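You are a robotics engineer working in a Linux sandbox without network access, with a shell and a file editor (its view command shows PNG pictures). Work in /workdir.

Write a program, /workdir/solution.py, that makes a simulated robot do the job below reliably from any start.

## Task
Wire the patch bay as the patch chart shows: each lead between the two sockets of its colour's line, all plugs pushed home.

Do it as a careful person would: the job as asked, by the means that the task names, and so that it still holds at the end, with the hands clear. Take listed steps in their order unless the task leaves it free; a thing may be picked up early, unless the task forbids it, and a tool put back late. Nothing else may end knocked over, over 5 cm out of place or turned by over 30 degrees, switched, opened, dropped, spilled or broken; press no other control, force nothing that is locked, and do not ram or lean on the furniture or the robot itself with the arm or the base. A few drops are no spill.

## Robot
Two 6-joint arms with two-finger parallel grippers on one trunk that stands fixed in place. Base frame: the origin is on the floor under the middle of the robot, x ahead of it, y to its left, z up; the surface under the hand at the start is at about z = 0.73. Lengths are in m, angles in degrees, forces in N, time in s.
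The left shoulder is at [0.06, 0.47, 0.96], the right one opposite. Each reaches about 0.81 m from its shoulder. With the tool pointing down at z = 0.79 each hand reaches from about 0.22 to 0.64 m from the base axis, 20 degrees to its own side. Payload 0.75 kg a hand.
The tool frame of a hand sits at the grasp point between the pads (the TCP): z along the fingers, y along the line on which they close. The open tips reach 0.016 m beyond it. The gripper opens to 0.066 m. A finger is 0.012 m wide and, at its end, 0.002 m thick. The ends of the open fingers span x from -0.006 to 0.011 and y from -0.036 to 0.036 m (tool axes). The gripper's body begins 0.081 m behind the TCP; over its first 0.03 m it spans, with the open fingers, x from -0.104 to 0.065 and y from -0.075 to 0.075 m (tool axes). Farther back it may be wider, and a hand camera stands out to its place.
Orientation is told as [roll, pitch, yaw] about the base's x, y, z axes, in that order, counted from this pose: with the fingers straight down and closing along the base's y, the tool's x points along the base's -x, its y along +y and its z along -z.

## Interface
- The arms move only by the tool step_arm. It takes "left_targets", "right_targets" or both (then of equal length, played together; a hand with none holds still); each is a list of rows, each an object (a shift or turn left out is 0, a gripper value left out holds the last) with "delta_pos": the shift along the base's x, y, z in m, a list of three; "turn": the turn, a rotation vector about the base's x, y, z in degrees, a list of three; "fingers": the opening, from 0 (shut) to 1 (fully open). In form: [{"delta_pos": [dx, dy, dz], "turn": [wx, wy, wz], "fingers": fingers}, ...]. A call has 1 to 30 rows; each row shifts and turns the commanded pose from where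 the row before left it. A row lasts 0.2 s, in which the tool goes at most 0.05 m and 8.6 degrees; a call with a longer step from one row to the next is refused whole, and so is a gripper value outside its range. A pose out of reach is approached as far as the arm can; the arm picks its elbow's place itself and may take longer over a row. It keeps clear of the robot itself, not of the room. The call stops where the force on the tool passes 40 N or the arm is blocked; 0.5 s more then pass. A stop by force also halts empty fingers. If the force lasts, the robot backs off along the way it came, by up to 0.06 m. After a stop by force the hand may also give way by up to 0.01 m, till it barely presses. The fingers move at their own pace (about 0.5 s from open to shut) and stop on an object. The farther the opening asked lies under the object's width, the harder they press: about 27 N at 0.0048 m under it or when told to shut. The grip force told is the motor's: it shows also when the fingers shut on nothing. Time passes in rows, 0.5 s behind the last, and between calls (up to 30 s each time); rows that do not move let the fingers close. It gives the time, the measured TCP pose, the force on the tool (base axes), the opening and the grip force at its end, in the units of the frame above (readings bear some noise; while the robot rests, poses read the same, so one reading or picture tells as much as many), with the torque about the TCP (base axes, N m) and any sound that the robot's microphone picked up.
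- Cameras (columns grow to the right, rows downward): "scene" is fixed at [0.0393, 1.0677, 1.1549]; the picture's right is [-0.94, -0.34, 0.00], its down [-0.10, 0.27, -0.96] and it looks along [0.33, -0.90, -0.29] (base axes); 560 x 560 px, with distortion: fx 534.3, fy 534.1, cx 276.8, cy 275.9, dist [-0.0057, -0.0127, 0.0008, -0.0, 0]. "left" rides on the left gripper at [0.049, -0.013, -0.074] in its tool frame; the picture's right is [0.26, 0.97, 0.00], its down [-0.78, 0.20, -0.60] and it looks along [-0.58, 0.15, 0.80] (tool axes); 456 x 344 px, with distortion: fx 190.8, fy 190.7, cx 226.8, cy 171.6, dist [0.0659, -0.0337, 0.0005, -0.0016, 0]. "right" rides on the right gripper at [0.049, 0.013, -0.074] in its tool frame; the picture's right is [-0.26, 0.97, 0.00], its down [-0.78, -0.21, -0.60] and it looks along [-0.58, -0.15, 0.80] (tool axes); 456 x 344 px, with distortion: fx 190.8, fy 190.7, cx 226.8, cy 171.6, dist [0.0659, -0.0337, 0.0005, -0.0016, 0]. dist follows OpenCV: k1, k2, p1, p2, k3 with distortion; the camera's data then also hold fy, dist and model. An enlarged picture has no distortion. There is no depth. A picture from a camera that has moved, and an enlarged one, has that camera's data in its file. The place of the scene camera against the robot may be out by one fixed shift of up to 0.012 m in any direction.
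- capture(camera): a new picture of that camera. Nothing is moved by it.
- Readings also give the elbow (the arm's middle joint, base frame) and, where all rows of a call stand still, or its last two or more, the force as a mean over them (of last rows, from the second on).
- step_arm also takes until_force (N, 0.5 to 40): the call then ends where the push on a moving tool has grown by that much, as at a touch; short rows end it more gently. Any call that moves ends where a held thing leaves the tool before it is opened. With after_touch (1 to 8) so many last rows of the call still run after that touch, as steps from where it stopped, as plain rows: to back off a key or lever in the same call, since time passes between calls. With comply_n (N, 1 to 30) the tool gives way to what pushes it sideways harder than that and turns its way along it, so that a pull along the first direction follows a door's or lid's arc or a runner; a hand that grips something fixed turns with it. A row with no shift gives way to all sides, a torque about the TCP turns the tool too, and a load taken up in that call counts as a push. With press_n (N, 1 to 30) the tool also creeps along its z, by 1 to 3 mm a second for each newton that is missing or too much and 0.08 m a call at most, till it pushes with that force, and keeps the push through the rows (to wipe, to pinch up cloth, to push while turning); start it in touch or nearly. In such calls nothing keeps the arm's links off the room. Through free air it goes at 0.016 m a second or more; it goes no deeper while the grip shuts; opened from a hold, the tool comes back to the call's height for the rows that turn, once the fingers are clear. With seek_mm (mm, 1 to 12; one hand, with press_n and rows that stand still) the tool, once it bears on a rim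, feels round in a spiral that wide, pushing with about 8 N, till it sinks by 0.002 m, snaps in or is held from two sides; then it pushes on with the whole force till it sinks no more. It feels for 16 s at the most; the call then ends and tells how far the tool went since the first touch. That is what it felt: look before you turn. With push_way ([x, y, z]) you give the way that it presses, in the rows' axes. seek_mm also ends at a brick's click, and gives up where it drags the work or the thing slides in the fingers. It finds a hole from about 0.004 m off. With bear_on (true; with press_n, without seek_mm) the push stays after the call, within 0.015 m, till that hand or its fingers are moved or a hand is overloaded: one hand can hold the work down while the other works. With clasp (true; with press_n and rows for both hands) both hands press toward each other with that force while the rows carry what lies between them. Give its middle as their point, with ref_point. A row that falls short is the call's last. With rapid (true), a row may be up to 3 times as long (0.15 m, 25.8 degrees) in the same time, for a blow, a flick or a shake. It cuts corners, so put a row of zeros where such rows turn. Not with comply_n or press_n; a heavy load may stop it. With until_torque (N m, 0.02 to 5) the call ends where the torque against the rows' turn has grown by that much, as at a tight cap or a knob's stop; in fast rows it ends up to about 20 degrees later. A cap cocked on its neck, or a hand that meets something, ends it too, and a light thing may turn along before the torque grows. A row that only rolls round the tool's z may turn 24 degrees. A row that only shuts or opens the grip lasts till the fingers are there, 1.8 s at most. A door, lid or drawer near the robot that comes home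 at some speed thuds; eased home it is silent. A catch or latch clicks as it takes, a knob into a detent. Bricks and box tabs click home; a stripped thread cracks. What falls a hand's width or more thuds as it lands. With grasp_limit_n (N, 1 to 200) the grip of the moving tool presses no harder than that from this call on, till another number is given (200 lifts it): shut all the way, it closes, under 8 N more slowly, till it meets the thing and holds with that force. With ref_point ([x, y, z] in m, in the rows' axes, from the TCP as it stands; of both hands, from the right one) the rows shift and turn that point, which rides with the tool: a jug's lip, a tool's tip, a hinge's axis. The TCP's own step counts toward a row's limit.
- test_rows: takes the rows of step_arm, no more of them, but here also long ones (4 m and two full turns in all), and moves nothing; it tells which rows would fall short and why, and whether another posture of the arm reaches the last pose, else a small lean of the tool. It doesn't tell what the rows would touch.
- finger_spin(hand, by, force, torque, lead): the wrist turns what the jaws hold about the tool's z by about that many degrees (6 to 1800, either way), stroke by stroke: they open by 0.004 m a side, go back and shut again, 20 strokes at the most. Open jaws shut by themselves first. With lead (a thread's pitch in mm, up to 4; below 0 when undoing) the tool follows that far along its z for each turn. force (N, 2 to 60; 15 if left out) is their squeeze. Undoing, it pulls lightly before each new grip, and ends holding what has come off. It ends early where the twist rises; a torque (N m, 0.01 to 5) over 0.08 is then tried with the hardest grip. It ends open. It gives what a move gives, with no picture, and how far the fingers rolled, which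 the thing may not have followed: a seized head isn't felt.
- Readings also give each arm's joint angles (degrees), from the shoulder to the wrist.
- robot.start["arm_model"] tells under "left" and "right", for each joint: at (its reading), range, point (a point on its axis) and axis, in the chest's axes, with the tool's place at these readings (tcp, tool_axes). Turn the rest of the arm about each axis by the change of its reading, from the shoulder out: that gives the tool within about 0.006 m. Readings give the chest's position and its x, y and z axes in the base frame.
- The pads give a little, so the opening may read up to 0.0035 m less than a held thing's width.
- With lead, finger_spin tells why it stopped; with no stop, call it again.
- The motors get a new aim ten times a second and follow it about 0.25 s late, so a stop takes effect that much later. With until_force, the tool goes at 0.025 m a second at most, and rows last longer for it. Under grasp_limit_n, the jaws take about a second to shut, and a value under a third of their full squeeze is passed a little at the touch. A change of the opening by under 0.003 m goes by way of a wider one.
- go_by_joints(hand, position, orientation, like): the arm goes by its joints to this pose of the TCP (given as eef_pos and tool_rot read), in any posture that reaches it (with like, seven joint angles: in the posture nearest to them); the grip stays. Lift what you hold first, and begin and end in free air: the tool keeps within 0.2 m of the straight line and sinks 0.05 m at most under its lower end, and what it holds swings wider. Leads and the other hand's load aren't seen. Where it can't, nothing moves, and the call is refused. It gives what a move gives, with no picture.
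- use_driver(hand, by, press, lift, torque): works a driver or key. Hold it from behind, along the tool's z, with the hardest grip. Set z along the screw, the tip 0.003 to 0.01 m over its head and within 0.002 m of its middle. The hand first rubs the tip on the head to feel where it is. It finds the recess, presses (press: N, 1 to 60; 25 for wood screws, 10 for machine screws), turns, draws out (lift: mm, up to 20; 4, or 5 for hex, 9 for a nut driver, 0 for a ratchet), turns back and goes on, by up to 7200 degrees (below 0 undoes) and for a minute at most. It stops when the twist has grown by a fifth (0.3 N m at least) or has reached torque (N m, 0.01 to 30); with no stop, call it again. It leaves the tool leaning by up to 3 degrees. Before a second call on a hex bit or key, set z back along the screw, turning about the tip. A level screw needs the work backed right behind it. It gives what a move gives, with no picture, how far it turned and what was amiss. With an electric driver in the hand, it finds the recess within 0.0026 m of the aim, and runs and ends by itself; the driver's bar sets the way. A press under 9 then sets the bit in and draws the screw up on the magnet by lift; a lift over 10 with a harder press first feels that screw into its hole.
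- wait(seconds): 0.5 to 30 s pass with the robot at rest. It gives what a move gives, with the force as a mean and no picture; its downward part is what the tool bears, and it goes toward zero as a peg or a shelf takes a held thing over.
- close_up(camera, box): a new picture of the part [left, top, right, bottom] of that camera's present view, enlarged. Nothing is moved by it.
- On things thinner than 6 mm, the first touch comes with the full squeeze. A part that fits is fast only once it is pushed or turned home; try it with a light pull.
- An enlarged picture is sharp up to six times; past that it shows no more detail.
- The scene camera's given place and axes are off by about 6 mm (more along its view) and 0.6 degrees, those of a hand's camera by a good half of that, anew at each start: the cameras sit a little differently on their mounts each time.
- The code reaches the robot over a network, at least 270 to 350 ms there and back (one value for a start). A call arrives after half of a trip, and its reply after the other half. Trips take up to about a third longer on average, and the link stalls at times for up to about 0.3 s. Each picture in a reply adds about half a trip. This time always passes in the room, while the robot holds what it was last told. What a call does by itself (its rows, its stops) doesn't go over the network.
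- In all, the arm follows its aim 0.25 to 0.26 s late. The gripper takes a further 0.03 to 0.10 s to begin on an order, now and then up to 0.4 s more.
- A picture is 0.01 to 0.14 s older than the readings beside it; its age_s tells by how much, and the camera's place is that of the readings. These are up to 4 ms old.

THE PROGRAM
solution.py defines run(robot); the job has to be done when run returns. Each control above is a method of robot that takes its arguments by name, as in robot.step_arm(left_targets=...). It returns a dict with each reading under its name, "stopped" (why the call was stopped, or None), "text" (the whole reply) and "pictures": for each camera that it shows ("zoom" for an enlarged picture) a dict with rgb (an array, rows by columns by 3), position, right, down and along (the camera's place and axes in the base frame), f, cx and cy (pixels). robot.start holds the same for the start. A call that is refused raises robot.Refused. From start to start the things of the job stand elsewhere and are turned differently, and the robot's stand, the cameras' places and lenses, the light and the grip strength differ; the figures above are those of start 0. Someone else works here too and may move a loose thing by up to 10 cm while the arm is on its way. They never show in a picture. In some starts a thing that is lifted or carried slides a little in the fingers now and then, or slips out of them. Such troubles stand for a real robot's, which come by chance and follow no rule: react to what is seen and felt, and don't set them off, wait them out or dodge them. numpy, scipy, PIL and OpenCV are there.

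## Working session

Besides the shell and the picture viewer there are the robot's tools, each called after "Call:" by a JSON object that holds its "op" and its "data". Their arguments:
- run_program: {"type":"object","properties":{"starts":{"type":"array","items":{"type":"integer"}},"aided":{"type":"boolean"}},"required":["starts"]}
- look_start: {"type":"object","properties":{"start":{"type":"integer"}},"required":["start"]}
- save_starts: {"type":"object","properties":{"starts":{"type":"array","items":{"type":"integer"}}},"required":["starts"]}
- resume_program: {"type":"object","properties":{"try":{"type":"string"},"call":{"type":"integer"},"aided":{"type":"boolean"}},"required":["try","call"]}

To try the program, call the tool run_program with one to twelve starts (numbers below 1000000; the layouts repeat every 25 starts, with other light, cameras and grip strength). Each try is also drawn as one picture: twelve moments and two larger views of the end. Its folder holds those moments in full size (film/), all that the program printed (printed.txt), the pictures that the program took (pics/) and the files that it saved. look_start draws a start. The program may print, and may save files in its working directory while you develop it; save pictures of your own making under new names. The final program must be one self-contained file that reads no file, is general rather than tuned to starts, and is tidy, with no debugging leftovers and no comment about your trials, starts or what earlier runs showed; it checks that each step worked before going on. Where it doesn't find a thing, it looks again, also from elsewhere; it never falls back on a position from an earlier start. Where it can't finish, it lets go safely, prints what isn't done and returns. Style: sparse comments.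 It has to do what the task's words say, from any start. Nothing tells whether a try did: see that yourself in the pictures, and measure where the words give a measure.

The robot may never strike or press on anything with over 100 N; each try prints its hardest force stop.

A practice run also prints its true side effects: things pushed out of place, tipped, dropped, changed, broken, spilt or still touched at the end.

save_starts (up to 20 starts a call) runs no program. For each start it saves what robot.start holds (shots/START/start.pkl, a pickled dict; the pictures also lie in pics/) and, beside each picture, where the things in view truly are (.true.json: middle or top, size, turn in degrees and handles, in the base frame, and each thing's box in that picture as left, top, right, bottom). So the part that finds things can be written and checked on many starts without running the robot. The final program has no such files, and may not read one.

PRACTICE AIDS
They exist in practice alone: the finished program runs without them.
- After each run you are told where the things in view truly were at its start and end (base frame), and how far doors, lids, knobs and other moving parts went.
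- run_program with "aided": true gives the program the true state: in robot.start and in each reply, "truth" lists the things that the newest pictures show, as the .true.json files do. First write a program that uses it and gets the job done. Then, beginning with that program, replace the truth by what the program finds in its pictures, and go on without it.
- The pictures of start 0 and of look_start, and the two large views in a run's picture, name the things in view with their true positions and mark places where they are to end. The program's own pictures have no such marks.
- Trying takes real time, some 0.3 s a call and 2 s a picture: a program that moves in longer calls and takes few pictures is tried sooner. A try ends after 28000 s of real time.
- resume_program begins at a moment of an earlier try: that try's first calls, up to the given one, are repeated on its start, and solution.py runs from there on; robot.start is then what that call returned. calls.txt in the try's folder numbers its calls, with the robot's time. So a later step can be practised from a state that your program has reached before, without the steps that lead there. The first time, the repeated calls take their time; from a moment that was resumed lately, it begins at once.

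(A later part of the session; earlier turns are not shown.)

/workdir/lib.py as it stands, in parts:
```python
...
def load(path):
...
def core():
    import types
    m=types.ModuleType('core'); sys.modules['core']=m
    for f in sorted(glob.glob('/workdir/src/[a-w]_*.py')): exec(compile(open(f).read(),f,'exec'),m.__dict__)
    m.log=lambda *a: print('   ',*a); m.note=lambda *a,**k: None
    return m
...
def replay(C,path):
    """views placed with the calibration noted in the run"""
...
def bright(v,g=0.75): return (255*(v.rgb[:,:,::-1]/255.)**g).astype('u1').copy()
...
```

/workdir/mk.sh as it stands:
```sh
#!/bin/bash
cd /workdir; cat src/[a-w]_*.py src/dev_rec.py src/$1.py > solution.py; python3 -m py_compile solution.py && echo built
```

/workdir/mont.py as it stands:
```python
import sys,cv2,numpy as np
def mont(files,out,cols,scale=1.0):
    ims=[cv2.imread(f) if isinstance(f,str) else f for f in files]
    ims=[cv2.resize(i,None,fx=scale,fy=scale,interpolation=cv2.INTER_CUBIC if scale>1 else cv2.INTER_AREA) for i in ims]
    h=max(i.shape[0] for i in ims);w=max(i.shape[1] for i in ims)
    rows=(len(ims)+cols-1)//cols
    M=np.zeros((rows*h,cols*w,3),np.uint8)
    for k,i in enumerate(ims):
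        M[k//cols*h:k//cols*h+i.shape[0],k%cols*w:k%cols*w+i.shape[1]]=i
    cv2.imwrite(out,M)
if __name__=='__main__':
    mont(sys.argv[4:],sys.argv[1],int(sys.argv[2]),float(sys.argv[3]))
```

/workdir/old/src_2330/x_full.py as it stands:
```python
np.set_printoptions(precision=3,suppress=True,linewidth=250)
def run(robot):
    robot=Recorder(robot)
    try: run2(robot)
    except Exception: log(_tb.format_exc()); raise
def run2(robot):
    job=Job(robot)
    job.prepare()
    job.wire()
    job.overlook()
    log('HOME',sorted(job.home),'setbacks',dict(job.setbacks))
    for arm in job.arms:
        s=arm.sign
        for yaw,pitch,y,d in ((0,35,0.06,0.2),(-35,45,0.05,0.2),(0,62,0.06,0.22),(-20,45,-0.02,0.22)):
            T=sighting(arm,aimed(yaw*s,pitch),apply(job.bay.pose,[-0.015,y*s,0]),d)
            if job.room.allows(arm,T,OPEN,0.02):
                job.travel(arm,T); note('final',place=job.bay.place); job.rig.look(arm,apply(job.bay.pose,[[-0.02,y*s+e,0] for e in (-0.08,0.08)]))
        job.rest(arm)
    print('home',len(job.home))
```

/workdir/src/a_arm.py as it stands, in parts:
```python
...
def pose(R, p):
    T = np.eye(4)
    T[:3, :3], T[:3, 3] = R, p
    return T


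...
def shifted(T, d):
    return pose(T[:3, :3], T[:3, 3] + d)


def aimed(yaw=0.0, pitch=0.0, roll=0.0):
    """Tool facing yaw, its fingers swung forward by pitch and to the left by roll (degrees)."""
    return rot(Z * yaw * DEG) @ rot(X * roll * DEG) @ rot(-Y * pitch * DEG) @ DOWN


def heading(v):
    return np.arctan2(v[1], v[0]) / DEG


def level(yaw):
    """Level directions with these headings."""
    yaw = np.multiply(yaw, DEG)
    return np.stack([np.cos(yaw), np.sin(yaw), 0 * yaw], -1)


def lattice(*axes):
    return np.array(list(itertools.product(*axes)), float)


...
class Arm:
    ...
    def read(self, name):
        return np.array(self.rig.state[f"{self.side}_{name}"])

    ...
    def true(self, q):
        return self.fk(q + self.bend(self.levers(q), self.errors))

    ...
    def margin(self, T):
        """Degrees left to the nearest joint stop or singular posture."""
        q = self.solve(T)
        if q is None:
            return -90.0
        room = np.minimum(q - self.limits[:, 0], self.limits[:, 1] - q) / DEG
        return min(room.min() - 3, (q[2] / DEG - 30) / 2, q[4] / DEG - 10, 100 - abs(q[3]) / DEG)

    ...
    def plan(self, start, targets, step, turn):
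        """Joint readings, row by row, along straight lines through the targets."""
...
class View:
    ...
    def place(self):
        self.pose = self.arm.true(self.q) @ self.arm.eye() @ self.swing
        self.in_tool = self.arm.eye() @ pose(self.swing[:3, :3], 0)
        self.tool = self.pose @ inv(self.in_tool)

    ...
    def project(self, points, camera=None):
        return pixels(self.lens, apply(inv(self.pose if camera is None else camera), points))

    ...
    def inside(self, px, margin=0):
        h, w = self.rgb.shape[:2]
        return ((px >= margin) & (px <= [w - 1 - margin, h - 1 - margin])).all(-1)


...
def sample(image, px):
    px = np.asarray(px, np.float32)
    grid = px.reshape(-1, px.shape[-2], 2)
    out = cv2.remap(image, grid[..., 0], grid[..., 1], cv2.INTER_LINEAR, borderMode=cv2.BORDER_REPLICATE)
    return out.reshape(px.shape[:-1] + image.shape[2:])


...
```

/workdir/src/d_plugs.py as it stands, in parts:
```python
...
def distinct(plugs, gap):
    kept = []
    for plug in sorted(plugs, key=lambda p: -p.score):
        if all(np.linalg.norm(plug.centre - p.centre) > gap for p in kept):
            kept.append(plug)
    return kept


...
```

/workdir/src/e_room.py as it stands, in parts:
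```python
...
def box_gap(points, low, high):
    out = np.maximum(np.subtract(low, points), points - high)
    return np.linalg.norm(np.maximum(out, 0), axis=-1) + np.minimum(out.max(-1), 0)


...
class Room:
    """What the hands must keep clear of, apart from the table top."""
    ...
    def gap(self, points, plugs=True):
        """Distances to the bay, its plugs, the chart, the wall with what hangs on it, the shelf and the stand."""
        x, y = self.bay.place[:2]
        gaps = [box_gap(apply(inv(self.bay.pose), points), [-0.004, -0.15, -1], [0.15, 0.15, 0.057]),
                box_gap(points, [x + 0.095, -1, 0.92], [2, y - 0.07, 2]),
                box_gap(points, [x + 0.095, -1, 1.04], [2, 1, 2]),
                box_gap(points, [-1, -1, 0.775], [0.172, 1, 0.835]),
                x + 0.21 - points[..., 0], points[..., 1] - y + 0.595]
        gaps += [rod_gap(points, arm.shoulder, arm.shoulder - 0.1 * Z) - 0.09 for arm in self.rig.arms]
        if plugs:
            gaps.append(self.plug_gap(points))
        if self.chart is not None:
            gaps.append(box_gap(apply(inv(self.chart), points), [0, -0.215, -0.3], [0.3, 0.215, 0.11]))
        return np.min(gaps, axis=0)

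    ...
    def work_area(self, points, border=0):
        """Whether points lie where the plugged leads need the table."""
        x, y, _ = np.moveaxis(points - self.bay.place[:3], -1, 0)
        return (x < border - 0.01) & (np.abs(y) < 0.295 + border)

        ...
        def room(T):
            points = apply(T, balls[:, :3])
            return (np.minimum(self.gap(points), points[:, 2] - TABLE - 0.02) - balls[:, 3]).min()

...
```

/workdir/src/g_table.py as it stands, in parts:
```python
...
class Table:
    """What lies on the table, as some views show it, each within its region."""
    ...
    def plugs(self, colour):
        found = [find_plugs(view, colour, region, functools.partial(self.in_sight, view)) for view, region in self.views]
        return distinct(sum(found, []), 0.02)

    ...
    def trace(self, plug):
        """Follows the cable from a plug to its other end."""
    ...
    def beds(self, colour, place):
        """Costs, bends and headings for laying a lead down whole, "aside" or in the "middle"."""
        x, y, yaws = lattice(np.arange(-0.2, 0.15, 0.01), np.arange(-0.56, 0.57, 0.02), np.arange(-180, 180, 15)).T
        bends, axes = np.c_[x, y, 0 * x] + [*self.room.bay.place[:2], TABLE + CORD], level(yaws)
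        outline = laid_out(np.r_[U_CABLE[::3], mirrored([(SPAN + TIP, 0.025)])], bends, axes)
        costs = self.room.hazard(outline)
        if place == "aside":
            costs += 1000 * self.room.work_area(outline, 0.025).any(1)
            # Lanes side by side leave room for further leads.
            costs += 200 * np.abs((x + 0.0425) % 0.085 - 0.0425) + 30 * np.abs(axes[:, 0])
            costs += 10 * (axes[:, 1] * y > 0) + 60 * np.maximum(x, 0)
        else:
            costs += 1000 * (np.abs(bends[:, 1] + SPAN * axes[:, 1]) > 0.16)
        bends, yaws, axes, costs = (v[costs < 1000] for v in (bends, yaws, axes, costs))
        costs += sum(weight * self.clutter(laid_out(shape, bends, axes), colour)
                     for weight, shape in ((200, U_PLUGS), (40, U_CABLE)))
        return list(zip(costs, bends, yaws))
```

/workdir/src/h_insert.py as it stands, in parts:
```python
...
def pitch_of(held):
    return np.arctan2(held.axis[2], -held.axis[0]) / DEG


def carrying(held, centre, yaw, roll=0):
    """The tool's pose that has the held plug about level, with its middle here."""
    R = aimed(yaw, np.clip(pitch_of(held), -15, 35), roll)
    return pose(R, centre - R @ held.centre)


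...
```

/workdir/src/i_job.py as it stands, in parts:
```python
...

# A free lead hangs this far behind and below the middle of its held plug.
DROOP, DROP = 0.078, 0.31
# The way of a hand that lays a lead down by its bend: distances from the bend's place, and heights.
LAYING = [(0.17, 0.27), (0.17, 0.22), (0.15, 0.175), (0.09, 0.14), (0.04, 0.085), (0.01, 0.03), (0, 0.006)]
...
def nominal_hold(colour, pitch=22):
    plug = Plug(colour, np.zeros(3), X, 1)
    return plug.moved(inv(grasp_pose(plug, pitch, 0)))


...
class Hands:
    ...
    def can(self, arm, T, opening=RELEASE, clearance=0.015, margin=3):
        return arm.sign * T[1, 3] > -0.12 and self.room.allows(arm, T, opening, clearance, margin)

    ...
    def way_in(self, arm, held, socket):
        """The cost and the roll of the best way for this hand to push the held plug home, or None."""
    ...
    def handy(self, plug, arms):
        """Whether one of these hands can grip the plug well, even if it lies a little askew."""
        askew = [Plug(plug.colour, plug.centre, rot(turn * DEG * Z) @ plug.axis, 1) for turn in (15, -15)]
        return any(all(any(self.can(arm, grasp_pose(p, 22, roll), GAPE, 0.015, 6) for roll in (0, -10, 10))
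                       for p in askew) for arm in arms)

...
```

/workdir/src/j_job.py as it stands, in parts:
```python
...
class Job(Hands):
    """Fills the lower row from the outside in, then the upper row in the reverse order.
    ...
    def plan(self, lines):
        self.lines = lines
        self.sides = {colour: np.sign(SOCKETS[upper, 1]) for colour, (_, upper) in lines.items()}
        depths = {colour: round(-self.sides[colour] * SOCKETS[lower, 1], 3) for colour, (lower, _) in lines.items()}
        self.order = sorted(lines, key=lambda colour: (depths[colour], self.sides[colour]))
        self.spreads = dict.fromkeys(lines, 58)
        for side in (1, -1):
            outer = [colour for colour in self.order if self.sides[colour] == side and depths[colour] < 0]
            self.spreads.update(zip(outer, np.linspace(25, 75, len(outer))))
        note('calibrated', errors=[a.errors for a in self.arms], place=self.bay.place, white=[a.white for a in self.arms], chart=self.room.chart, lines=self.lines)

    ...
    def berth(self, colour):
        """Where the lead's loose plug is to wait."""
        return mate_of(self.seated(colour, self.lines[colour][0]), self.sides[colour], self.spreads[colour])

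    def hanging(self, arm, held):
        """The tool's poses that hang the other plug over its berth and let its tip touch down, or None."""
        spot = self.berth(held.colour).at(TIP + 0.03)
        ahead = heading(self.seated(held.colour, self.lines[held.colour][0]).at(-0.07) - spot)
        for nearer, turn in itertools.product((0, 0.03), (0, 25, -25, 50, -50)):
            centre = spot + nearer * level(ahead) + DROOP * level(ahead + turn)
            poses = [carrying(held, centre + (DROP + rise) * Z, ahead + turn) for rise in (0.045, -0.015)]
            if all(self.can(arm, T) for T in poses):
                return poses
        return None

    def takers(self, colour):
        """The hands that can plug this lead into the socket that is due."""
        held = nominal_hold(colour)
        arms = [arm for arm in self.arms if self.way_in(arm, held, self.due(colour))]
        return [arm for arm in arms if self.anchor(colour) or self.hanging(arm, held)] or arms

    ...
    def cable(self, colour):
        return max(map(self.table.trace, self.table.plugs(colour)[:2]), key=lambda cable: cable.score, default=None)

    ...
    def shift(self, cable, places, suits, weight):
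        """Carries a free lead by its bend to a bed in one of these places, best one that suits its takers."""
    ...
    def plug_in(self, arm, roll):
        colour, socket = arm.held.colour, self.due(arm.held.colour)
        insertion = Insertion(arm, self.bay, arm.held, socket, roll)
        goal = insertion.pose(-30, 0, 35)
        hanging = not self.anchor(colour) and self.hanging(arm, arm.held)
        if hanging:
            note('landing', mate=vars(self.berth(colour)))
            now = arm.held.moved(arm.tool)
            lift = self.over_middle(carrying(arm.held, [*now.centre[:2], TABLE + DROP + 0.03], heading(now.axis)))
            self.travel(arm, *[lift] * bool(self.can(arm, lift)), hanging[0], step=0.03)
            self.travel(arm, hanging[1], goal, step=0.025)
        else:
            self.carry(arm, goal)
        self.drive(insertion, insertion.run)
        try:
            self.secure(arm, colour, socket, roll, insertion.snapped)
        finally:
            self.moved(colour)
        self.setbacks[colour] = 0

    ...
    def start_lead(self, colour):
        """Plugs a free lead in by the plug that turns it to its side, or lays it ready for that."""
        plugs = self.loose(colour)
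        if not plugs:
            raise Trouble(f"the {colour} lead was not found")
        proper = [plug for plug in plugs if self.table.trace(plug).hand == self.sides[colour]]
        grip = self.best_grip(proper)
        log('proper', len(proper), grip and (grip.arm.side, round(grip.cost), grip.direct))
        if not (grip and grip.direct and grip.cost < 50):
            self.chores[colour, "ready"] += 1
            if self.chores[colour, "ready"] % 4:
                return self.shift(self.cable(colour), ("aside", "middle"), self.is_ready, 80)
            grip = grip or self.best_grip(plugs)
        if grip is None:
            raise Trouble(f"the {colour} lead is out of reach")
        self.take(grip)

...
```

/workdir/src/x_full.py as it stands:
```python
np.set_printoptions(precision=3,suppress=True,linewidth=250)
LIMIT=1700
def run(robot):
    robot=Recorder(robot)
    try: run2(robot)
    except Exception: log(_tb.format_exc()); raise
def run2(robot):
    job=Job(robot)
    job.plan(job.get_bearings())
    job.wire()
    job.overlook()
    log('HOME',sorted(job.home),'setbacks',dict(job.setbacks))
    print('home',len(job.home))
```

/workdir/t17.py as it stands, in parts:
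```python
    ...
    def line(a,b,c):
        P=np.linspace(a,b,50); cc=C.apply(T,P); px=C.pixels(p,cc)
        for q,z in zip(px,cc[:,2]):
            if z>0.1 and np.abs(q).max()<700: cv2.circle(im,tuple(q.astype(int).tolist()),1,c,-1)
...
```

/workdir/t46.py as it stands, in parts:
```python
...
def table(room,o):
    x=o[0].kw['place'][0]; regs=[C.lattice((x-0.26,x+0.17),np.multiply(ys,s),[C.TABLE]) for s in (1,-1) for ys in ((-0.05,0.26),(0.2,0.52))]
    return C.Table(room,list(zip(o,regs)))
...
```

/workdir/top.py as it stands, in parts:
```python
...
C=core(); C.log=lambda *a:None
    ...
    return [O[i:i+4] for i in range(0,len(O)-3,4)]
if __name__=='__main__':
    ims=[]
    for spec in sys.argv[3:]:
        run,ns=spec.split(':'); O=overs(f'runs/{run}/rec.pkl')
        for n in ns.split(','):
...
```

```bash
cd /workdir && cat > t47.py <<'EOF'
# offline planner check of the new job with recorded overviews
from top import *
import time
X,Y,Z,DEG=C.X,C.Y,C.Z,C.DEG
np.set_printoptions(precision=3)
def mkjob(run,which=0):
    path=f'runs/{run}/rec.pkl'
    rig,bay,V=replay(C,path); N=[e for e in load(path) if e[0]=='note' and e[1]=='calibrated'][0][2]
    job=C.Job(rig.robot); job.rig=rig; job.arms=rig.arms; job.bay=bay; job.room=C.Room(rig,bay); job.room.chart=N['chart']; job.plan(N['lines'])
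    O=[v for v in V if v.tag=='over']; O=[O[i:i+4] for i in range(0,len(O)-3,4)]
    o=O[0] if which==0 else min(O,key=lambda o:abs(o[-1].n-which))
    bay.place=o[0].kw['place']; job.room.filled=dict(o[0].kw['filled'])
    regs=[C.lattice((-0.26,0.17),np.multiply(ys,s),[0])+[*bay.place[:2],C.TABLE] for s in (1,-1) for ys in ((-0.16,0.29),(0.11,0.58))]
    job.table=C.Table(job.room,list(zip(o,regs))); job.o=o
    return job
class Stop(Exception): pass
def stop(*a,**k): raise Stop
if __name__=='__main__':
  for run in sys.argv[1:]:
    job=mkjob(run); print(run,job.bay.place,job.order,job.spreads)
    job.pinch_up=stop; job.pick=stop; job.search=lambda near=None:[]
    for c in job.order:
        print(' ',c,'takers',[a.side for a in job.takers(c)],'hang',[job.hanging(a,C.nominal_hold(c)) is not None for a in job.arms])
    C.log=lambda *a:print('     ',*a)
    for c in job.order:
        t=time.time()
        try:
            if c==job.order[0]: job.start_lead(c)
            else: job.shift(job.cable(c),("aside",),job.is_ready,25)
        except Stop: pass
        except C.Trouble as e: print('   !',e)
        print('      t',round(time.time()-t,1))
    C.log=lambda *a:None
EOF
python3 t47.py 011_start0 011_start2 011_start13; cat t35.py | head -30
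```

```text
011_start0 [0.454 0.067 0.786 0.001] ['orange', 'yellow', 'blue', 'purple', 'red', 'white', 'green'] {'red': np.float64(75.0), 'orange': np.float64(25.0), 'yellow': np.float64(25.0), 'green': 58, 'blue': np.float64(50.0), 'purple': np.float64(75.0), 'white': 58}
  orange takers ['right'] hang [False, True]
  yellow takers ['left'] hang [True, False]
  blue takers ['left'] hang [True, False]
  purple takers ['right'] hang [False, True]
  red takers ['left'] hang [True, False]
  white takers ['right'] hang [False, True]
  green takers ['left'] hang [True, False]
      plugs orange [(array([-0.18 ,  0.163]), -104, 0.77), (array([-0.14 ,  0.151]), -102, 0.7), (array([-0.17 ,  0.201]), 71, 0.48)]
      proper 2 ('left', 69, False)
      ===== orange shift ('aside', 'middle') left 0 0 0 (np.float64(0.0), 0, array([-0.15 , -0.12 , -0.054]), np.float64(90.0))
      t 6.8
      ===== yellow shift ('aside',) right 1 0 0 (np.float64(18.764571353075645), 25, array([-0.08 , -0.32 , -0.054]), np.float64(-105.0))
      t 7.0
      ===== blue shift ('aside',) right 0 0 0 (np.float64(18.76457135307561), 25, array([-0.09 , -0.32 , -0.054]), np.float64(-105.0))
      t 7.9
      ===== purple shift ('aside',) right 1 180 0 (np.float64(18.00860500335692), 0, array([-0.09 , -0.5  , -0.054]), np.float64(60.0))
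      t 7.5
      ===== red shift ('aside',) left 8 180 0 (np.float64(2.0000000000000107), 0, array([-0.16 ,  0.52 , -0.054]), np.float64(-90.0))
      t 3.9
      ===== white shift ('aside',) left 4 180 15 (np.float64(4.39845418930052), 25, array([-0.09 ,  0.56 , -0.054]), np.float64(-90.0))
      t 3.9
      ===== green shift ('aside',) left 0 0 0 (np.float64(1.6079792976379228), 0, array([-0.09 ,  0.56 , -0.054]), np.float64(-90.0))
      t 3.2
011_start2 [ 0.492 -0.093  0.786  0.014] ['orange', 'yellow', 'blue', 'purple', 'red', 'white', 'green'] {'red': np.float64(75.0), 'orange': np.float64(25.0), 'yellow': np.float64(25.0), 'green': 58, 'blue': np.float64(50.0), 'purple': np.float64(75.0), 'white': 58}
  orange takers ['right'] hang [False, True]
  yellow takers ['left', 'right'] hang [False, False]
  blue takers ['left'] hang [True, False]
  purple takers ['right'] hang [False, True]
  red takers ['left'] hang [True, False]
  white takers ['right'] hang [False, True]
  green takers ['right'] hang [False, False]
      plugs orange [(array([-0.204,  0.197]), -67, 0.83), (array([-0.164,  0.213]), -66, 0.67), (array([-0.218,  0.236]), 113, 0.46)]
      proper 2 ('left', 76, False)
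      ===== orange shift ('aside', 'middle') left 7 180 0 (np.float64(19.27785587310791), 0, array([-0.14 ,  0.08 , -0.054]), np.float64(105.0))
      t 11.4
      ===== yellow shift ('aside',) right 7 0 0 (np.float64(15.00000000000001), 0, array([-0.17 , -0.5  , -0.054]), np.float64(60.0))
      t 5.6
      ===== blue shift ('aside',) right 4 0 0 (np.float64(15.01273155212406), 25, array([ 0.   , -0.5  , -0.054]), np.float64(120.0))
      t 5.1
      ===== purple shift ('aside',) right 32 180 -15 (np.float64(18.76457135307561), 0, array([-0.09 , -0.32 , -0.054]), np.float64(-105.0))
      t 5.0
      ===== red shift ('aside',) left 0 180 0 (np.float64(0.9999999999999833), 0, array([-0.09 ,  0.52 , -0.054]), np.float64(-90.0))
      t 3.5
      ===== white shift ('aside',) right 13 180 30 (np.float64(16.91701948642732), 0, array([-0.08 , -0.52 , -0.054]), np.float64(120.0))
      t 5.8
import json,glob,numpy as np,cv2,pickle
from mont import mont
COL={'red':(0,0,255),'orange':(0,140,255),'yellow':(0,230,230),'green':(0,180,0),'blue':(255,100,0),'purple':(200,0,160),'white':(255,255,255)}
def things(s):
    T={}
    for f in glob.glob(f'shots/{s}/pics/*.true.json'):
        for t in json.load(open(f))['things']:
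            T[(t['name'],tuple(t['centre']) if 'centre' in t else str(t))]=t
    return list(T.values())
if __name__=='__main__':
  ims=[]
  for s in range(25):
    im=np.full((230,400,3),60,np.uint8)
    P=lambda p:(int(200-p[1]*380),int(230-(p[0]-0.12)*380))
    names=set()
    for t in things(s):
        names.add(t['name'])
        c=t['name'].split()[0]
        if 'plug' in t['name']:
            y=np.radians(t['yaw']); d=np.array([-np.sin(y),np.cos(y),0]); cc=np.array(t['centre'])
            cv2.line(im,P(cc-0.025*d),P(cc+0.005*d),COL[c],4); cv2.line(im,P(cc),P(cc+0.035*d),(170,170,170),2)
        elif 'corners' in t: cv2.polylines(im,[np.array([P(p) for p in t['corners']])],True,COL.get(c,(0,0,0)),1)
        elif 'centre' in t: cv2.circle(im,P(t['centre']),3,(0,0,0),-1); 
    cv2.putText(im,str(s),(3,15),0,0.5,(255,255,255)); cv2.rectangle(im,(0,0),(399,229),(0,0,0))
    ims.append(im)
    if s==0: print(names)
  mont(ims,'v/lay.png',5,1.0)Traceback (most recent call last):
  File "/workdir/t47.py", line 29, in <module>
    else: job.shift(job.cable(c),("aside",),job.is_ready,25)
          ~~~~~~~~~^^^^^^^^^^^^^^^^^^^^^^^^^^^^^^^^^^^^^^^^^
  File "/workdir/src/j_job.py", line 114, in shift
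    colour, takers, ends = cable.colour, self.takers(cable.colour), cable.path[[0, -1]].mean(0)
                           ^^^^^^^^^^^^
AttributeError: 'NoneType' object has no attribute 'colour'
```

```bash
cd /workdir && python3 - <<'EOF'
import cv2,numpy as np,json,glob
from mont import mont
ims=[cv2.imread(f'shots/{s}/pics/000_{c}.png') for s in (0,2) for c in ('scene',)]
from lib import *
C=core()
for run in ('011_start0','011_start2'):
    rig,bay,V=replay(C,f'runs/{run}/rec.pkl'); O=[v for v in V if v.tag=='over']; ims.append(cv2.resize(bright(O[3]),(742,560)))
ims=[cv2.copyMakeBorder(i,0,0,0,742-i.shape[1],cv2.BORDER_CONSTANT) for i in ims]
mont(ims,'v/a.png',2,1.0)
names={}
for s in range(25):
    for f in glob.glob(f'shots/{s}/pics/*.true.json'):
        for t in json.load(open(f))['things']:
            if 'plug' not in t['name'] and 'lead' not in t['name']: names.setdefault(t['name'],[]).append((s,t))
for k,v in names.items(): print(k,len(v),v[0])
EOF
```

```text
(no output)
```

View /workdir/v/a.png

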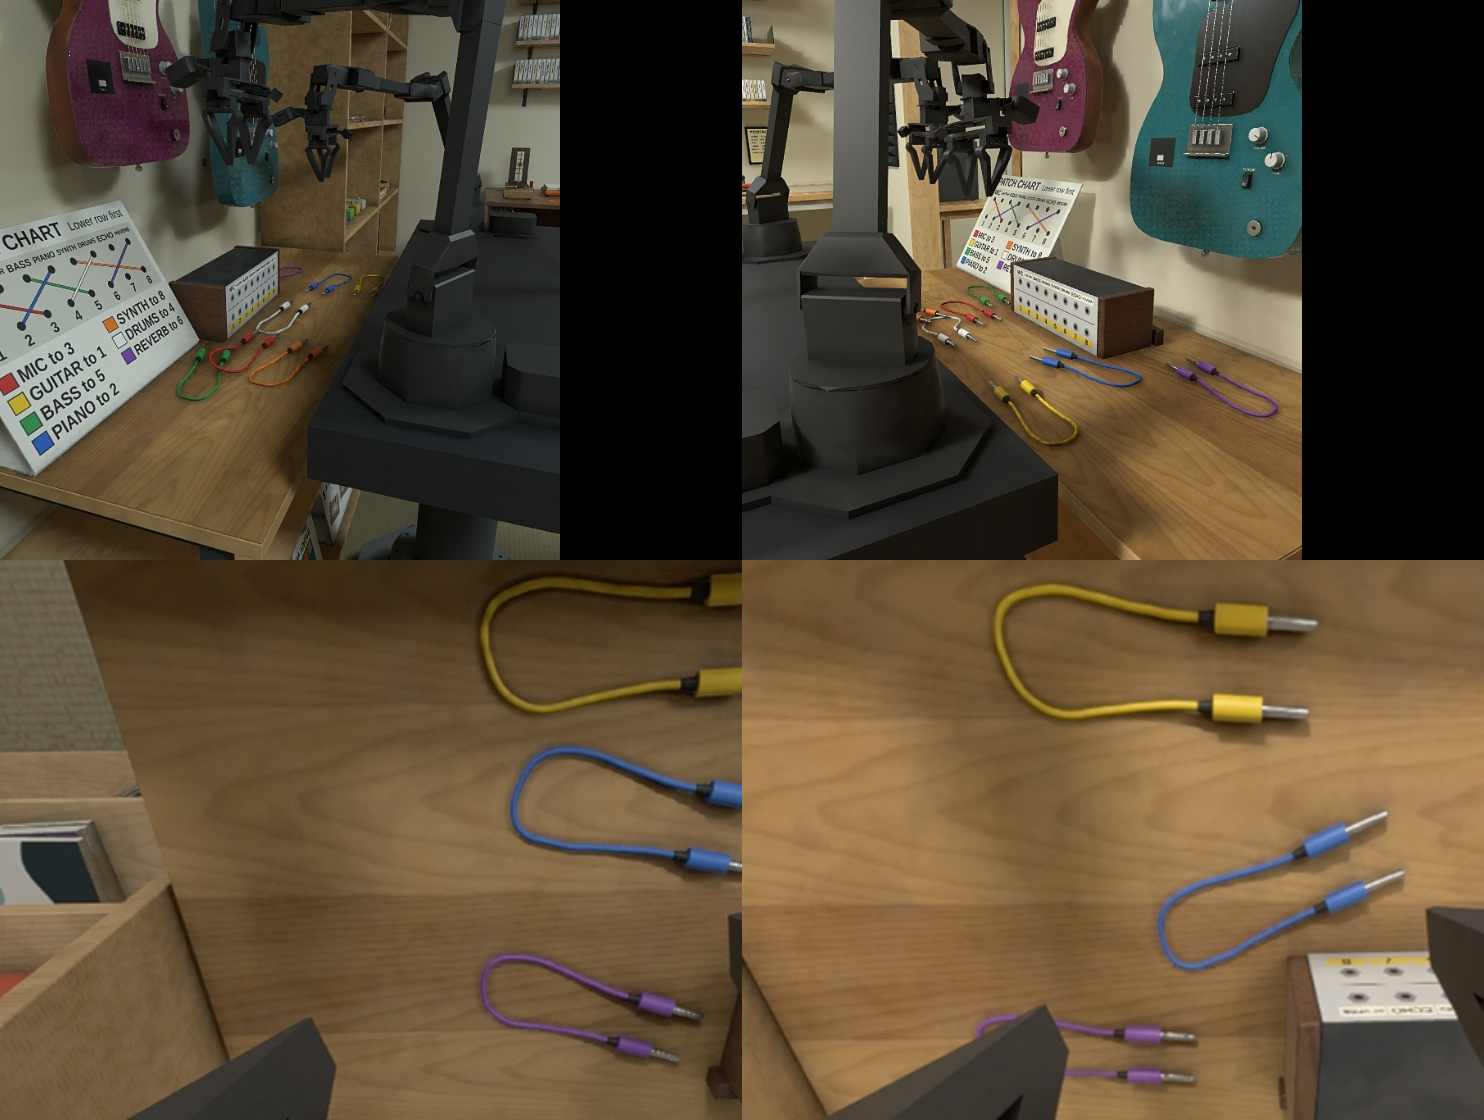

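```bash
cd /workdir && python3 - <<'EOF'
from lib import *
from mont import mont
C=core(); ims=[]
for run in ('011_start0','011_start13','011_start4','011_start9','011_start20','011_start2'):
    rig,bay,V=replay(C,f'runs/{run}/rec.pkl'); v=[v for v in V if v.tag=='over'][3]
    cell=0.0012; x=bay.place[0]+np.arange(0.25,-0.3,-cell); y=bay.place[1]+np.arange(-0.3,-0.8,-cell)
    G=np.dstack(np.broadcast_arrays(x[:,None],y[None,:],0.73)); px=v.project(G); im=(C.sample(bright(v),px)*v.inside(px)[...,None]).astype('u1').copy()
    for xx in (-0.2,-0.1,0,0.1): cv2.line(im,(0,int((0.25-xx)/cell)),(30,int((0.25-xx)/cell)),(0,255,255)); cv2.putText(im,str(xx),(32,int((0.25-xx)/cell)),0,0.4,(0,255,255))
    for yy in (-0.5,-0.6,-0.7): cv2.line(im,(int((-0.3-yy)/cell),0),(int((-0.3-yy)/cell),30),(0,255,255)); cv2.putText(im,str(yy),(int((-0.3-yy)/cell),40),0,0.4,(0,255,255))
    cv2.putText(im,f'{run} cam {(v.pose[:3,3]-bay.place[:3]).round(2)}',(5,440),0,0.5,(0,255,255)); ims.append(im)
mont(ims,'v/a.png',3,1.0)
EOF
```

```text
(no output)
```

View /workdir/v/a.png

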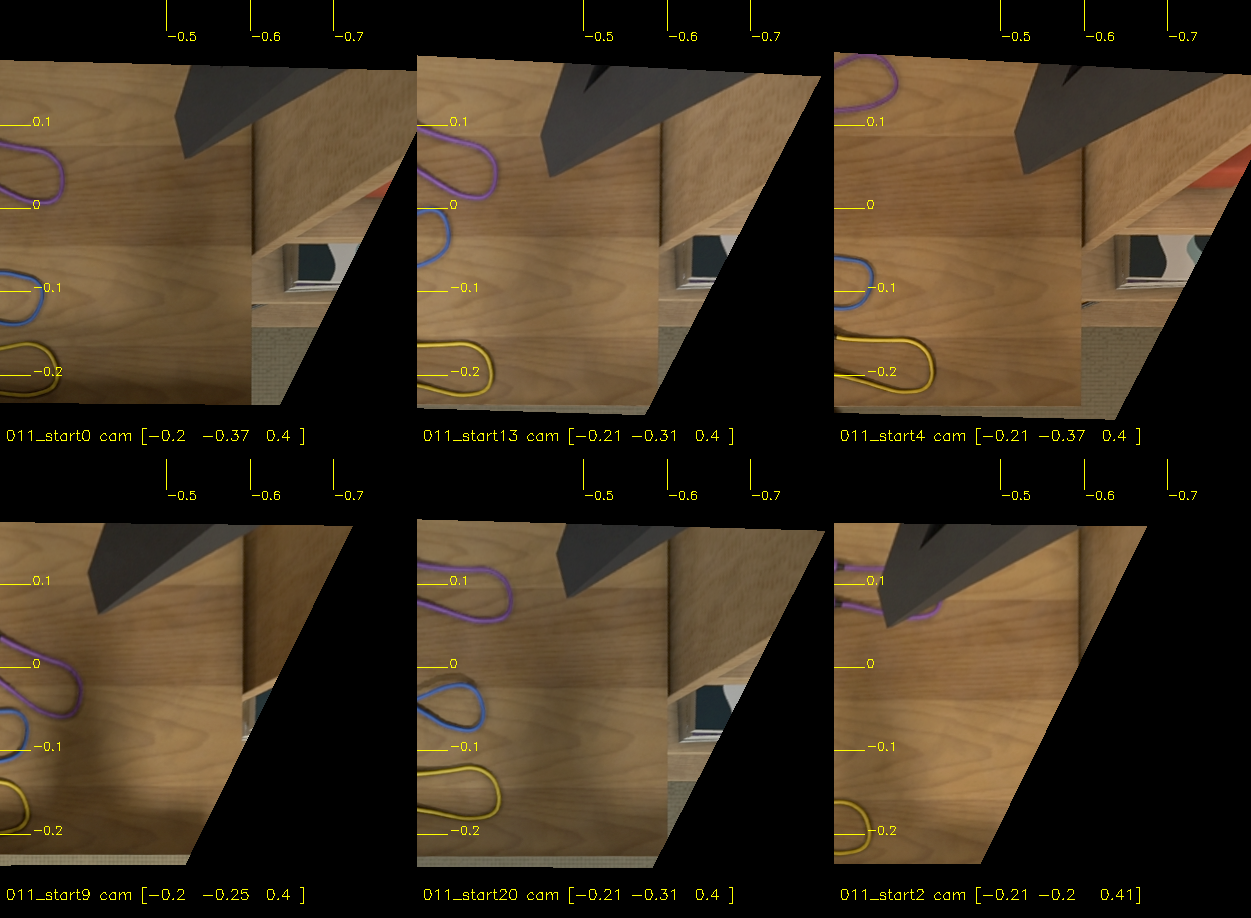

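```bash
cd /workdir && python3 - <<'EOF'
p='/workdir/src/e_room.py'; s=open(p).read()
s=s.replace("""                x + 0.21 - points[..., 0], points[..., 1] - y + 0.595]""","""                box_gap(points, [x - 0.065, -2, 0], [2, y - 0.595, 2]),
                x + 0.21 - points[..., 0]]""").replace("np.abs(y) < 0.295 + border","np.abs(y) < 0.275 + border")
open(p,'w').write(s)
p='/workdir/src/g_table.py'; s=open(p).read()
s=s.replace("""        x, y, yaws = lattice(np.arange(-0.2, 0.15, 0.01), np.arange(-0.56, 0.57, 0.02), np.arange(-180, 180, 15)).T
""","""        x, y, yaws = lattice(np.arange(-0.2, 0.15, 0.01), np.arange(-0.55, 0.56, 0.02), np.arange(-180, 180, 15)).T
""").replace("work_area(outline, 0.025)","work_area(outline, 0.02)").replace("+ 30 * np.abs(axes[:, 0])","+ 80 * np.abs(axes[:, 0])")
s=s.replace("costs += 10 * (axes[:, 1] * y > 0) + 60 * np.maximum(x, 0)","costs += 15 * (axes[:, 1] * y > 0) + 60 * np.maximum(x, 0) + 20 * np.abs(np.abs(y) - 0.5)")
s=s.replace("for view, region in self.views]\n        return distinct(sum(found, []), 0.02)","for view, region in self.views]\n        return distinct(sum(found, []), 0.02)")
open(p,'w').write(s)
p='/workdir/src/j_job.py'; s=open(p).read()
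s=s.replace("for nearer, turn in itertools.product((0, 0.03), (0, 25, -25, 50, -50)):","for turn, nearer in itertools.product((0, 25, -25, 50, -50, 75, -75, 100, -100), (0, 0.03)):")
s=s.replace("""        proper = [plug for plug in plugs if self.table.trace(plug).hand == self.sides[colour]]
""","""        sure = [plug for plug in plugs[:2] if plug.score > min(0.55, plugs[0].score - 0.1)]
        proper = [plug for plug in sure if self.table.trace(plug).hand == self.sides[colour]]
""")
open(p,'w').write(s)
EOF
cat > t48.py <<'EOF'
from t47 import *
job=mkjob('011_start0'); ch=job.room.chart.copy(); p0=job.bay.place.copy()
for a in job.arms: a.errors=a.errors*0
for x in (0.41,0.46,0.51):
  for y in (-0.1,-0.06,-0.02,0.02,0.06,0.1):
    job.bay.place=np.array([x,y,p0[2],0]); job.room.chart=C.shifted(ch,job.bay.place[:3]-p0[:3]); out=[]
    for c in job.order:
        job.room.filled={}; h=C.nominal_hold(c); s=''
        for a in job.arms:
            if job.way_in(a,h,job.lines[c][0]):
                H=job.hanging(a,h); s+=a.side[0]+(f'{C.heading(-H[0][:3,0]):.0f}' if H else '?')
        job.room.filled={job.lines[c][0]:c}; tk=job.takers(c)
        s+='/'+''.join(a.side[0].upper() if job.handy(job.berth(c),[a]) else a.side[0] for a in tk)
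        out.append(f'{c[0]}:{s:13s}')
    looks=[round(a.margin(C.pose(C.aimed(-15*a.sign),[x-0.16,yy,1.1]))) for a in job.arms for yy in (y+0.3*a.sign,0.42*a.sign)]
    print(x,f'{y:5.2f}',' '.join(out),looks)
EOF
python3 t48.py
```

```text
0.41 -0.10 o:r123/lR       y:l-123r?/Lr    b:l-97r?/LR     p:r79/R         r:l-79r?/LR     w:l?r91/R       g:l-91r?/lR     [26, 23, 24, 23]
0.41 -0.06 o:r123/lR       y:l-123r?/Lr    b:l-97r?/Lr     p:l?r79/R       r:l-79r?/Lr     w:l?r91/lR      g:l-91r?/LR     [26, 23, 25, 23]
0.41 -0.02 o:r123/lR       y:l-123r?/Lr    b:l-97r?/Lr     p:l?r79/R       r:l-79r?/Lr     w:l?r91/lR      g:l-91r?/LR     [26, 23, 25, 23]
0.41  0.02 o:l?r123/lR     y:l-123/Lr      b:l-97r?/Lr     p:l?r79/lR      r:l-79r?/L      w:l?r91/LR      g:l-91r?/Lr     [25, 23, 26, 23]
0.41  0.06 o:l?r123/lR     y:l-123/L       b:l-97/Lr       p:l?r79/lR      r:l-79r?/L      w:l?r91/LR      g:l-91r?/Lr     [25, 23, 26, 23]
0.41  0.10 o:l?r123/lR     y:l-123/L       b:l-97/Lr       p:l?r79/LR      r:l-79/L        w:l?r91/Lr      g:l-91r?/L      [24, 23, 26, 23]
0.46 -0.10 o:r123/R        y:l?r?/Lr       b:l-97r?/Lr     p:r79/R         r:l-79r?/LR     w:l?r91/R       g:r?/lR         [25, 26, 26, 26]
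0.46 -0.06 o:r123/lR       y:l-123r?/Lr    b:l-97r?/Lr     p:r79/R         r:l-79r?/Lr     w:l?r91/R       g:l-91r?/LR     [26, 26, 26, 26]
0.46 -0.02 o:r123/lR       y:l-123/Lr      b:l-97r?/Lr     p:l?r79/R       r:l-79r?/Lr     w:l?r91/lR      g:l-91r?/LR     [26, 26, 26, 26]
0.46  0.02 o:r123/lR       y:l-123/L       b:l-97/Lr       p:l?r79/lR      r:l-79r?/L      w:l?r91/LR      g:l-91r?/Lr     [26, 26, 26, 26]
0.46  0.06 o:l?r123/lR     y:l-123/L       b:l-97/Lr       p:l?r79/lR      r:l-79/L        w:l?r91/LR      g:l-91r?/L      [26, 26, 26, 26]
0.46  0.10 o:l?r?/lR       y:l-123/L       b:l-97/L        p:l?r79/LR      r:l-79/L        w:l?/Lr         g:l-91r?/L      [26, 26, 25, 26]
0.51 -0.10 o:r123/R        y:l?r?/Lr       b:l-97r?/r      p:r79/R         r:l-79r?/LR     w:r91/R         g:r?/lR         [21, 26, 26, 26]
0.51 -0.06 o:r123/R        y:l?r?/Lr       b:l-97r?/Lr     p:r79/R         r:l-79r?/Lr     w:l?r91/R       g:r?/LR         [25, 26, 26, 26]
0.51 -0.02 o:r123/lR       y:l?/Lr         b:l-97/Lr       p:r79/R         r:l-79r?/L      w:l?r91/R       g:l-91r?/Lr     [26, 26, 26, 26]
0.51  0.02 o:r?/lR         y:l-123/L       b:l-97/Lr       p:l?r79/R       r:l-79/L        w:l?r91/lR      g:l-91r?/L      [26, 26, 26, 26]
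0.51  0.06 o:l?r?/lR       y:l-123/L       b:l-97/L        p:l?r79/lR      r:l-79/L        w:l?/LR         g:l-91r?/L      [26, 26, 25, 26]
0.51  0.10 o:l?r?/l        y:l-123/L       b:l-97/L        p:l?r79/LR      r:l-79/L        w:l?/Lr         g:l-91/L        [26, 26, 21, 26]
```

```bash
cd /workdir && python3 - <<'EOF'
p='/workdir/src/h_insert.py'; s=open(p).read()
s=s.replace('''def carrying(held, centre, yaw, roll=0):
    """The tool's pose that has the held plug about level, with its middle here."""
    R = aimed(yaw, np.clip(pitch_of(held), -15, 35), roll)''','''def carrying(held, centre, yaw, roll=0, tilt=0):
    """The tool's pose that has the held plug's middle here, and its pin raised by about this tilt."""
    R = aimed(yaw, np.clip(pitch_of(held), -15, 35) + tilt, roll)''')
open(p,'w').write(s)
p='/workdir/src/i_job.py'; s=open(p).read()
s=s.replace('''# A free lead hangs this far behind and below the middle of its held plug.
DROOP, DROP = 0.078, 0.31
''','''# Tilts of a held plug, and how far behind and below its middle the free end of its lead then hangs.
HANGS = [(0, 0.078, 0.31), (25, 0.058, 0.33), (45, 0.042, 0.342)]
''')
open(p,'w').write(s)
p='/workdir/src/j_job.py'; s=open(p).read()
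a=s.index("        for turn, nearer in itertools.product((0, 25"); b=s.index("            if all(self.can(arm, T) for T in poses):")
s=s[:a]+'''        for nearer, (tilt, droop, drop), turn in itertools.product((0, 0.03, 0.06), HANGS, range(0, 151, 30)):
            yaw = ahead + turn * self.sides[held.colour]
            centre = spot + nearer * level(ahead) + droop * level(yaw)
            poses = [carrying(held, centre + (drop + rise) * Z, yaw, tilt=tilt) for rise in (0.045, -0.015)]
'''+s[b:]
s=s.replace("TABLE + DROP + 0.03]","TABLE + 0.34]")
open(p,'w').write(s)
EOF
sed -i "s/f'{C.heading(-H\[0\]\[:3,0\]):.0f}'/f'{C.heading(-H[0][:3,0]):.0f},{np.arccos(-H[0][2,2])\/DEG-22:.0f}'/; s/{s:13s}/{s:20s}/" t48.py; time python3 t48.py
```

```text
0.41 -0.10 o:r123,-0/lR           y:l-123,-0r27,45/Lr    b:l-97,0r23,45/LR      p:r79,-0/R             r:l-79,-0r?/LR         w:l?r91,-0/R           g:l-91,-0r29,45/lR     [26, 23, 24, 23]
0.41 -0.06 o:r123,-0/lR           y:l-123,-0r?/Lr        b:l-97,0r?/Lr          p:l?r79,-0/R           r:l-79,-0r?/Lr         w:l?r91,-0/lR          g:l-91,-0r29,45/LR     [26, 23, 25, 23]
0.41 -0.02 o:r123,-0/lR           y:l-123,-0r?/Lr        b:l-97,0r?/Lr          p:l?r79,-0/R           r:l-79,-0r?/Lr         w:l?r91,-0/lR          g:l-91,-0r29,45/LR     [26, 23, 25, 23]
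0.41  0.02 o:l?r123,-0/lR         y:l-123,-0/Lr          b:l-97,0r?/Lr          p:l?r79,-0/lR          r:l-79,-0r?/L          w:l-29,45r91,-0/LR     g:l-91,-0r?/Lr         [25, 23, 26, 23]
0.41  0.06 o:l?r123,-0/lR         y:l-123,-0/L           b:l-97,0/Lr            p:l?r79,-0/lR          r:l-79,-0r?/L          w:l-29,45r91,-0/LR     g:l-91,-0r?/Lr         [25, 23, 26, 23]
0.41  0.10 o:l-27,45r123,-0/lR    y:l-123,-0/L           b:l-97,0/Lr            p:l?r79,-0/LR          r:l-79,-0/L            w:l-29,45r91,-0/Lr     g:l-91,-0r?/L          [24, 23, 26, 23]
0.46 -0.10 o:r123,-0/R            y:l-63,25r?/Lr         b:l-97,0r?/Lr          p:r79,-0/R             r:l-79,-0r?/LR         w:l?r91,-0/R           g:r29,45/lR            [25, 26, 26, 26]
0.46 -0.06 o:r123,-0/lR           y:l-123,-0r?/Lr        b:l-97,0r?/Lr          p:r79,-0/R             r:l-79,-0r?/Lr         w:l?r91,-0/R           g:l-91,-0r29,45/LR     [26, 26, 26, 26]
0.46 -0.02 o:r123,-0/lR           y:l-123,-0/Lr          b:l-97,0r?/Lr          p:l?r79,-0/R           r:l-79,-0r?/Lr         w:l?r91,-0/lR          g:l-91,-0r29,45/LR     [26, 26, 26, 26]
0.46  0.02 o:r123,-0/lR           y:l-123,-0/L           b:l-97,0/Lr            p:l?r79,-0/lR          r:l-79,-0r?/L          w:l-29,45r91,-0/LR     g:l-91,-0r?/Lr         [26, 26, 26, 26]
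0.46  0.06 o:l?r123,-0/lR         y:l-123,-0/L           b:l-97,0/Lr            p:l?r79,-0/lR          r:l-79,-0/L            w:l-29,45r91,-0/LR     g:l-91,-0r?/L          [26, 26, 26, 26]
0.46  0.10 o:l?r63,25/lR          y:l-123,-0/L           b:l-97,0/L             p:l?r79,-0/LR          r:l-79,-0/L            w:l-29,45/Lr           g:l-91,-0r?/L          [26, 26, 25, 26]
0.51 -0.10 o:r123,-0/R            y:l-63,25r?/Lr         b:l-97,-0r?/r          p:r79,-0/R             r:l-79,-0r?/LR         w:r91,-0/R             g:r29,45/lR            [21, 26, 26, 26]
0.51 -0.06 o:r123,-0/R            y:l-63,25r?/Lr         b:l-97,-0r?/Lr         p:r79,-0/R             r:l-79,-0r?/Lr         w:l?r91,-0/R           g:r59,45/LR            [25, 26, 26, 26]
0.51 -0.02 o:r63,25/lR            y:l-63,25/Lr           b:l-97,-0/Lr           p:r79,-0/R             r:l-79,-0r?/L          w:l?r91,-0/R           g:l-91,-0r?/Lr         [26, 26, 26, 26]
0.51  0.02 o:r63,25/lR            y:l-93,-0/L            b:l-97,-0/Lr           p:l?r79,-0/R           r:l-79,-0/L            w:l?r91,-0/lR          g:l-91,-0r?/L          [26, 26, 26, 26]
0.51  0.06 o:l?r63,25/lR          y:l-123,-0/L           b:l-97,-0/L            p:l?r79,-0/lR          r:l-79,-0/L            w:l-59,45/LR           g:l-91,-0r?/L          [26, 26, 25, 26]
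0.51  0.10 o:l?r63,25/l           y:l-123,-0/L           b:l-97,-0/L            p:l?r79,-0/LR          r:l-79,-0/L            w:l-29,45/Lr           g:l-91,-0/L            [26, 26, 21, 26]
real	0m18.299s
user	0m16.896s
sys	0m0.646s
```

```bash
cd /workdir && sed -i 's/^LIMIT=.*/LIMIT=400/' src/x_full.py && ./mk.sh x_full && python3 - <<'EOF'
import json,glob
for s in range(25):
    T={}
    for f in glob.glob(f'shots/{s}/pics/*.true.json'):
        for t in json.load(open(f))['things']: T[t['name']]=t
    if s==0: print(list(T))
    b=[t for k,t in T.items() if 'plug' in k and 'white' in k]
    print(s,[(k,t.get('centre')) for k,t in T.items() if 'white' in k][:1],end='; ')
EOF
```

```text
built
['red patch lead', 'red patch plug', 'yellow patch lead', 'yellow patch plug', 'green patch lead', 'green patch plug', 'blue patch lead', 'blue patch plug', 'orange patch lead', 'orange patch plug', 'white patch lead']
0 [('white patch lead', [0.392, 0.105, 0.733])]; 1 [('white patch lead', [0.371, 0.09, 0.733])]; 2 [('white patch lead', [0.325, 0.05, 0.733])]; 3 [('white patch lead', [0.409, 0.185, 0.733])]; 4 [('white patch lead', [0.363, 0.227, 0.733])]; 5 [('white patch lead', [0.296, 0.006, 0.733])]; 6 [('white patch lead', [0.358, 0.084, 0.733])]; 7 [('white patch lead', [0.333, -0.036, 0.733])]; 8 [('white patch lead', [0.291, 0.018, 0.733])]; 9 [('white patch lead', [0.365, -0.002, 0.733])]; 10 [('white patch lead', [0.304, 0.071, 0.733])]; 11 [('white patch lead', [0.384, 0.156, 0.733])]; 12 [('white patch lead', [0.441, -0.043, 0.733])]; 13 [('white patch lead', [0.378, 0.106, 0.733])]; 14 [('white patch lead', [0.371, 0.197, 0.733])]; 15 [('white patch lead', [0.292, 0.102, 0.733])]; 16 [('white patch lead', [0.391, 0.117, 0.733])]; 17 [('white patch lead', [0.361, 0.052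, 0.733])]; 18 [('white patch lead', [0.276, 0.11, 0.733])]; 19 [('white patch lead', [0.23, 0.048, 0.733])]; 20 [('white patch lead', [0.353, 0.001, 0.733])]; 21 [('white patch lead', [0.416, 0.064, 0.733])]; 22 [('white patch lead', [0.358, 0.008, 0.733])]; 23 [('white patch lead', [0.35, 0.048, 0.733])]; 24 [('white patch lead', [0.292, -0.019, 0.733])]; 
```

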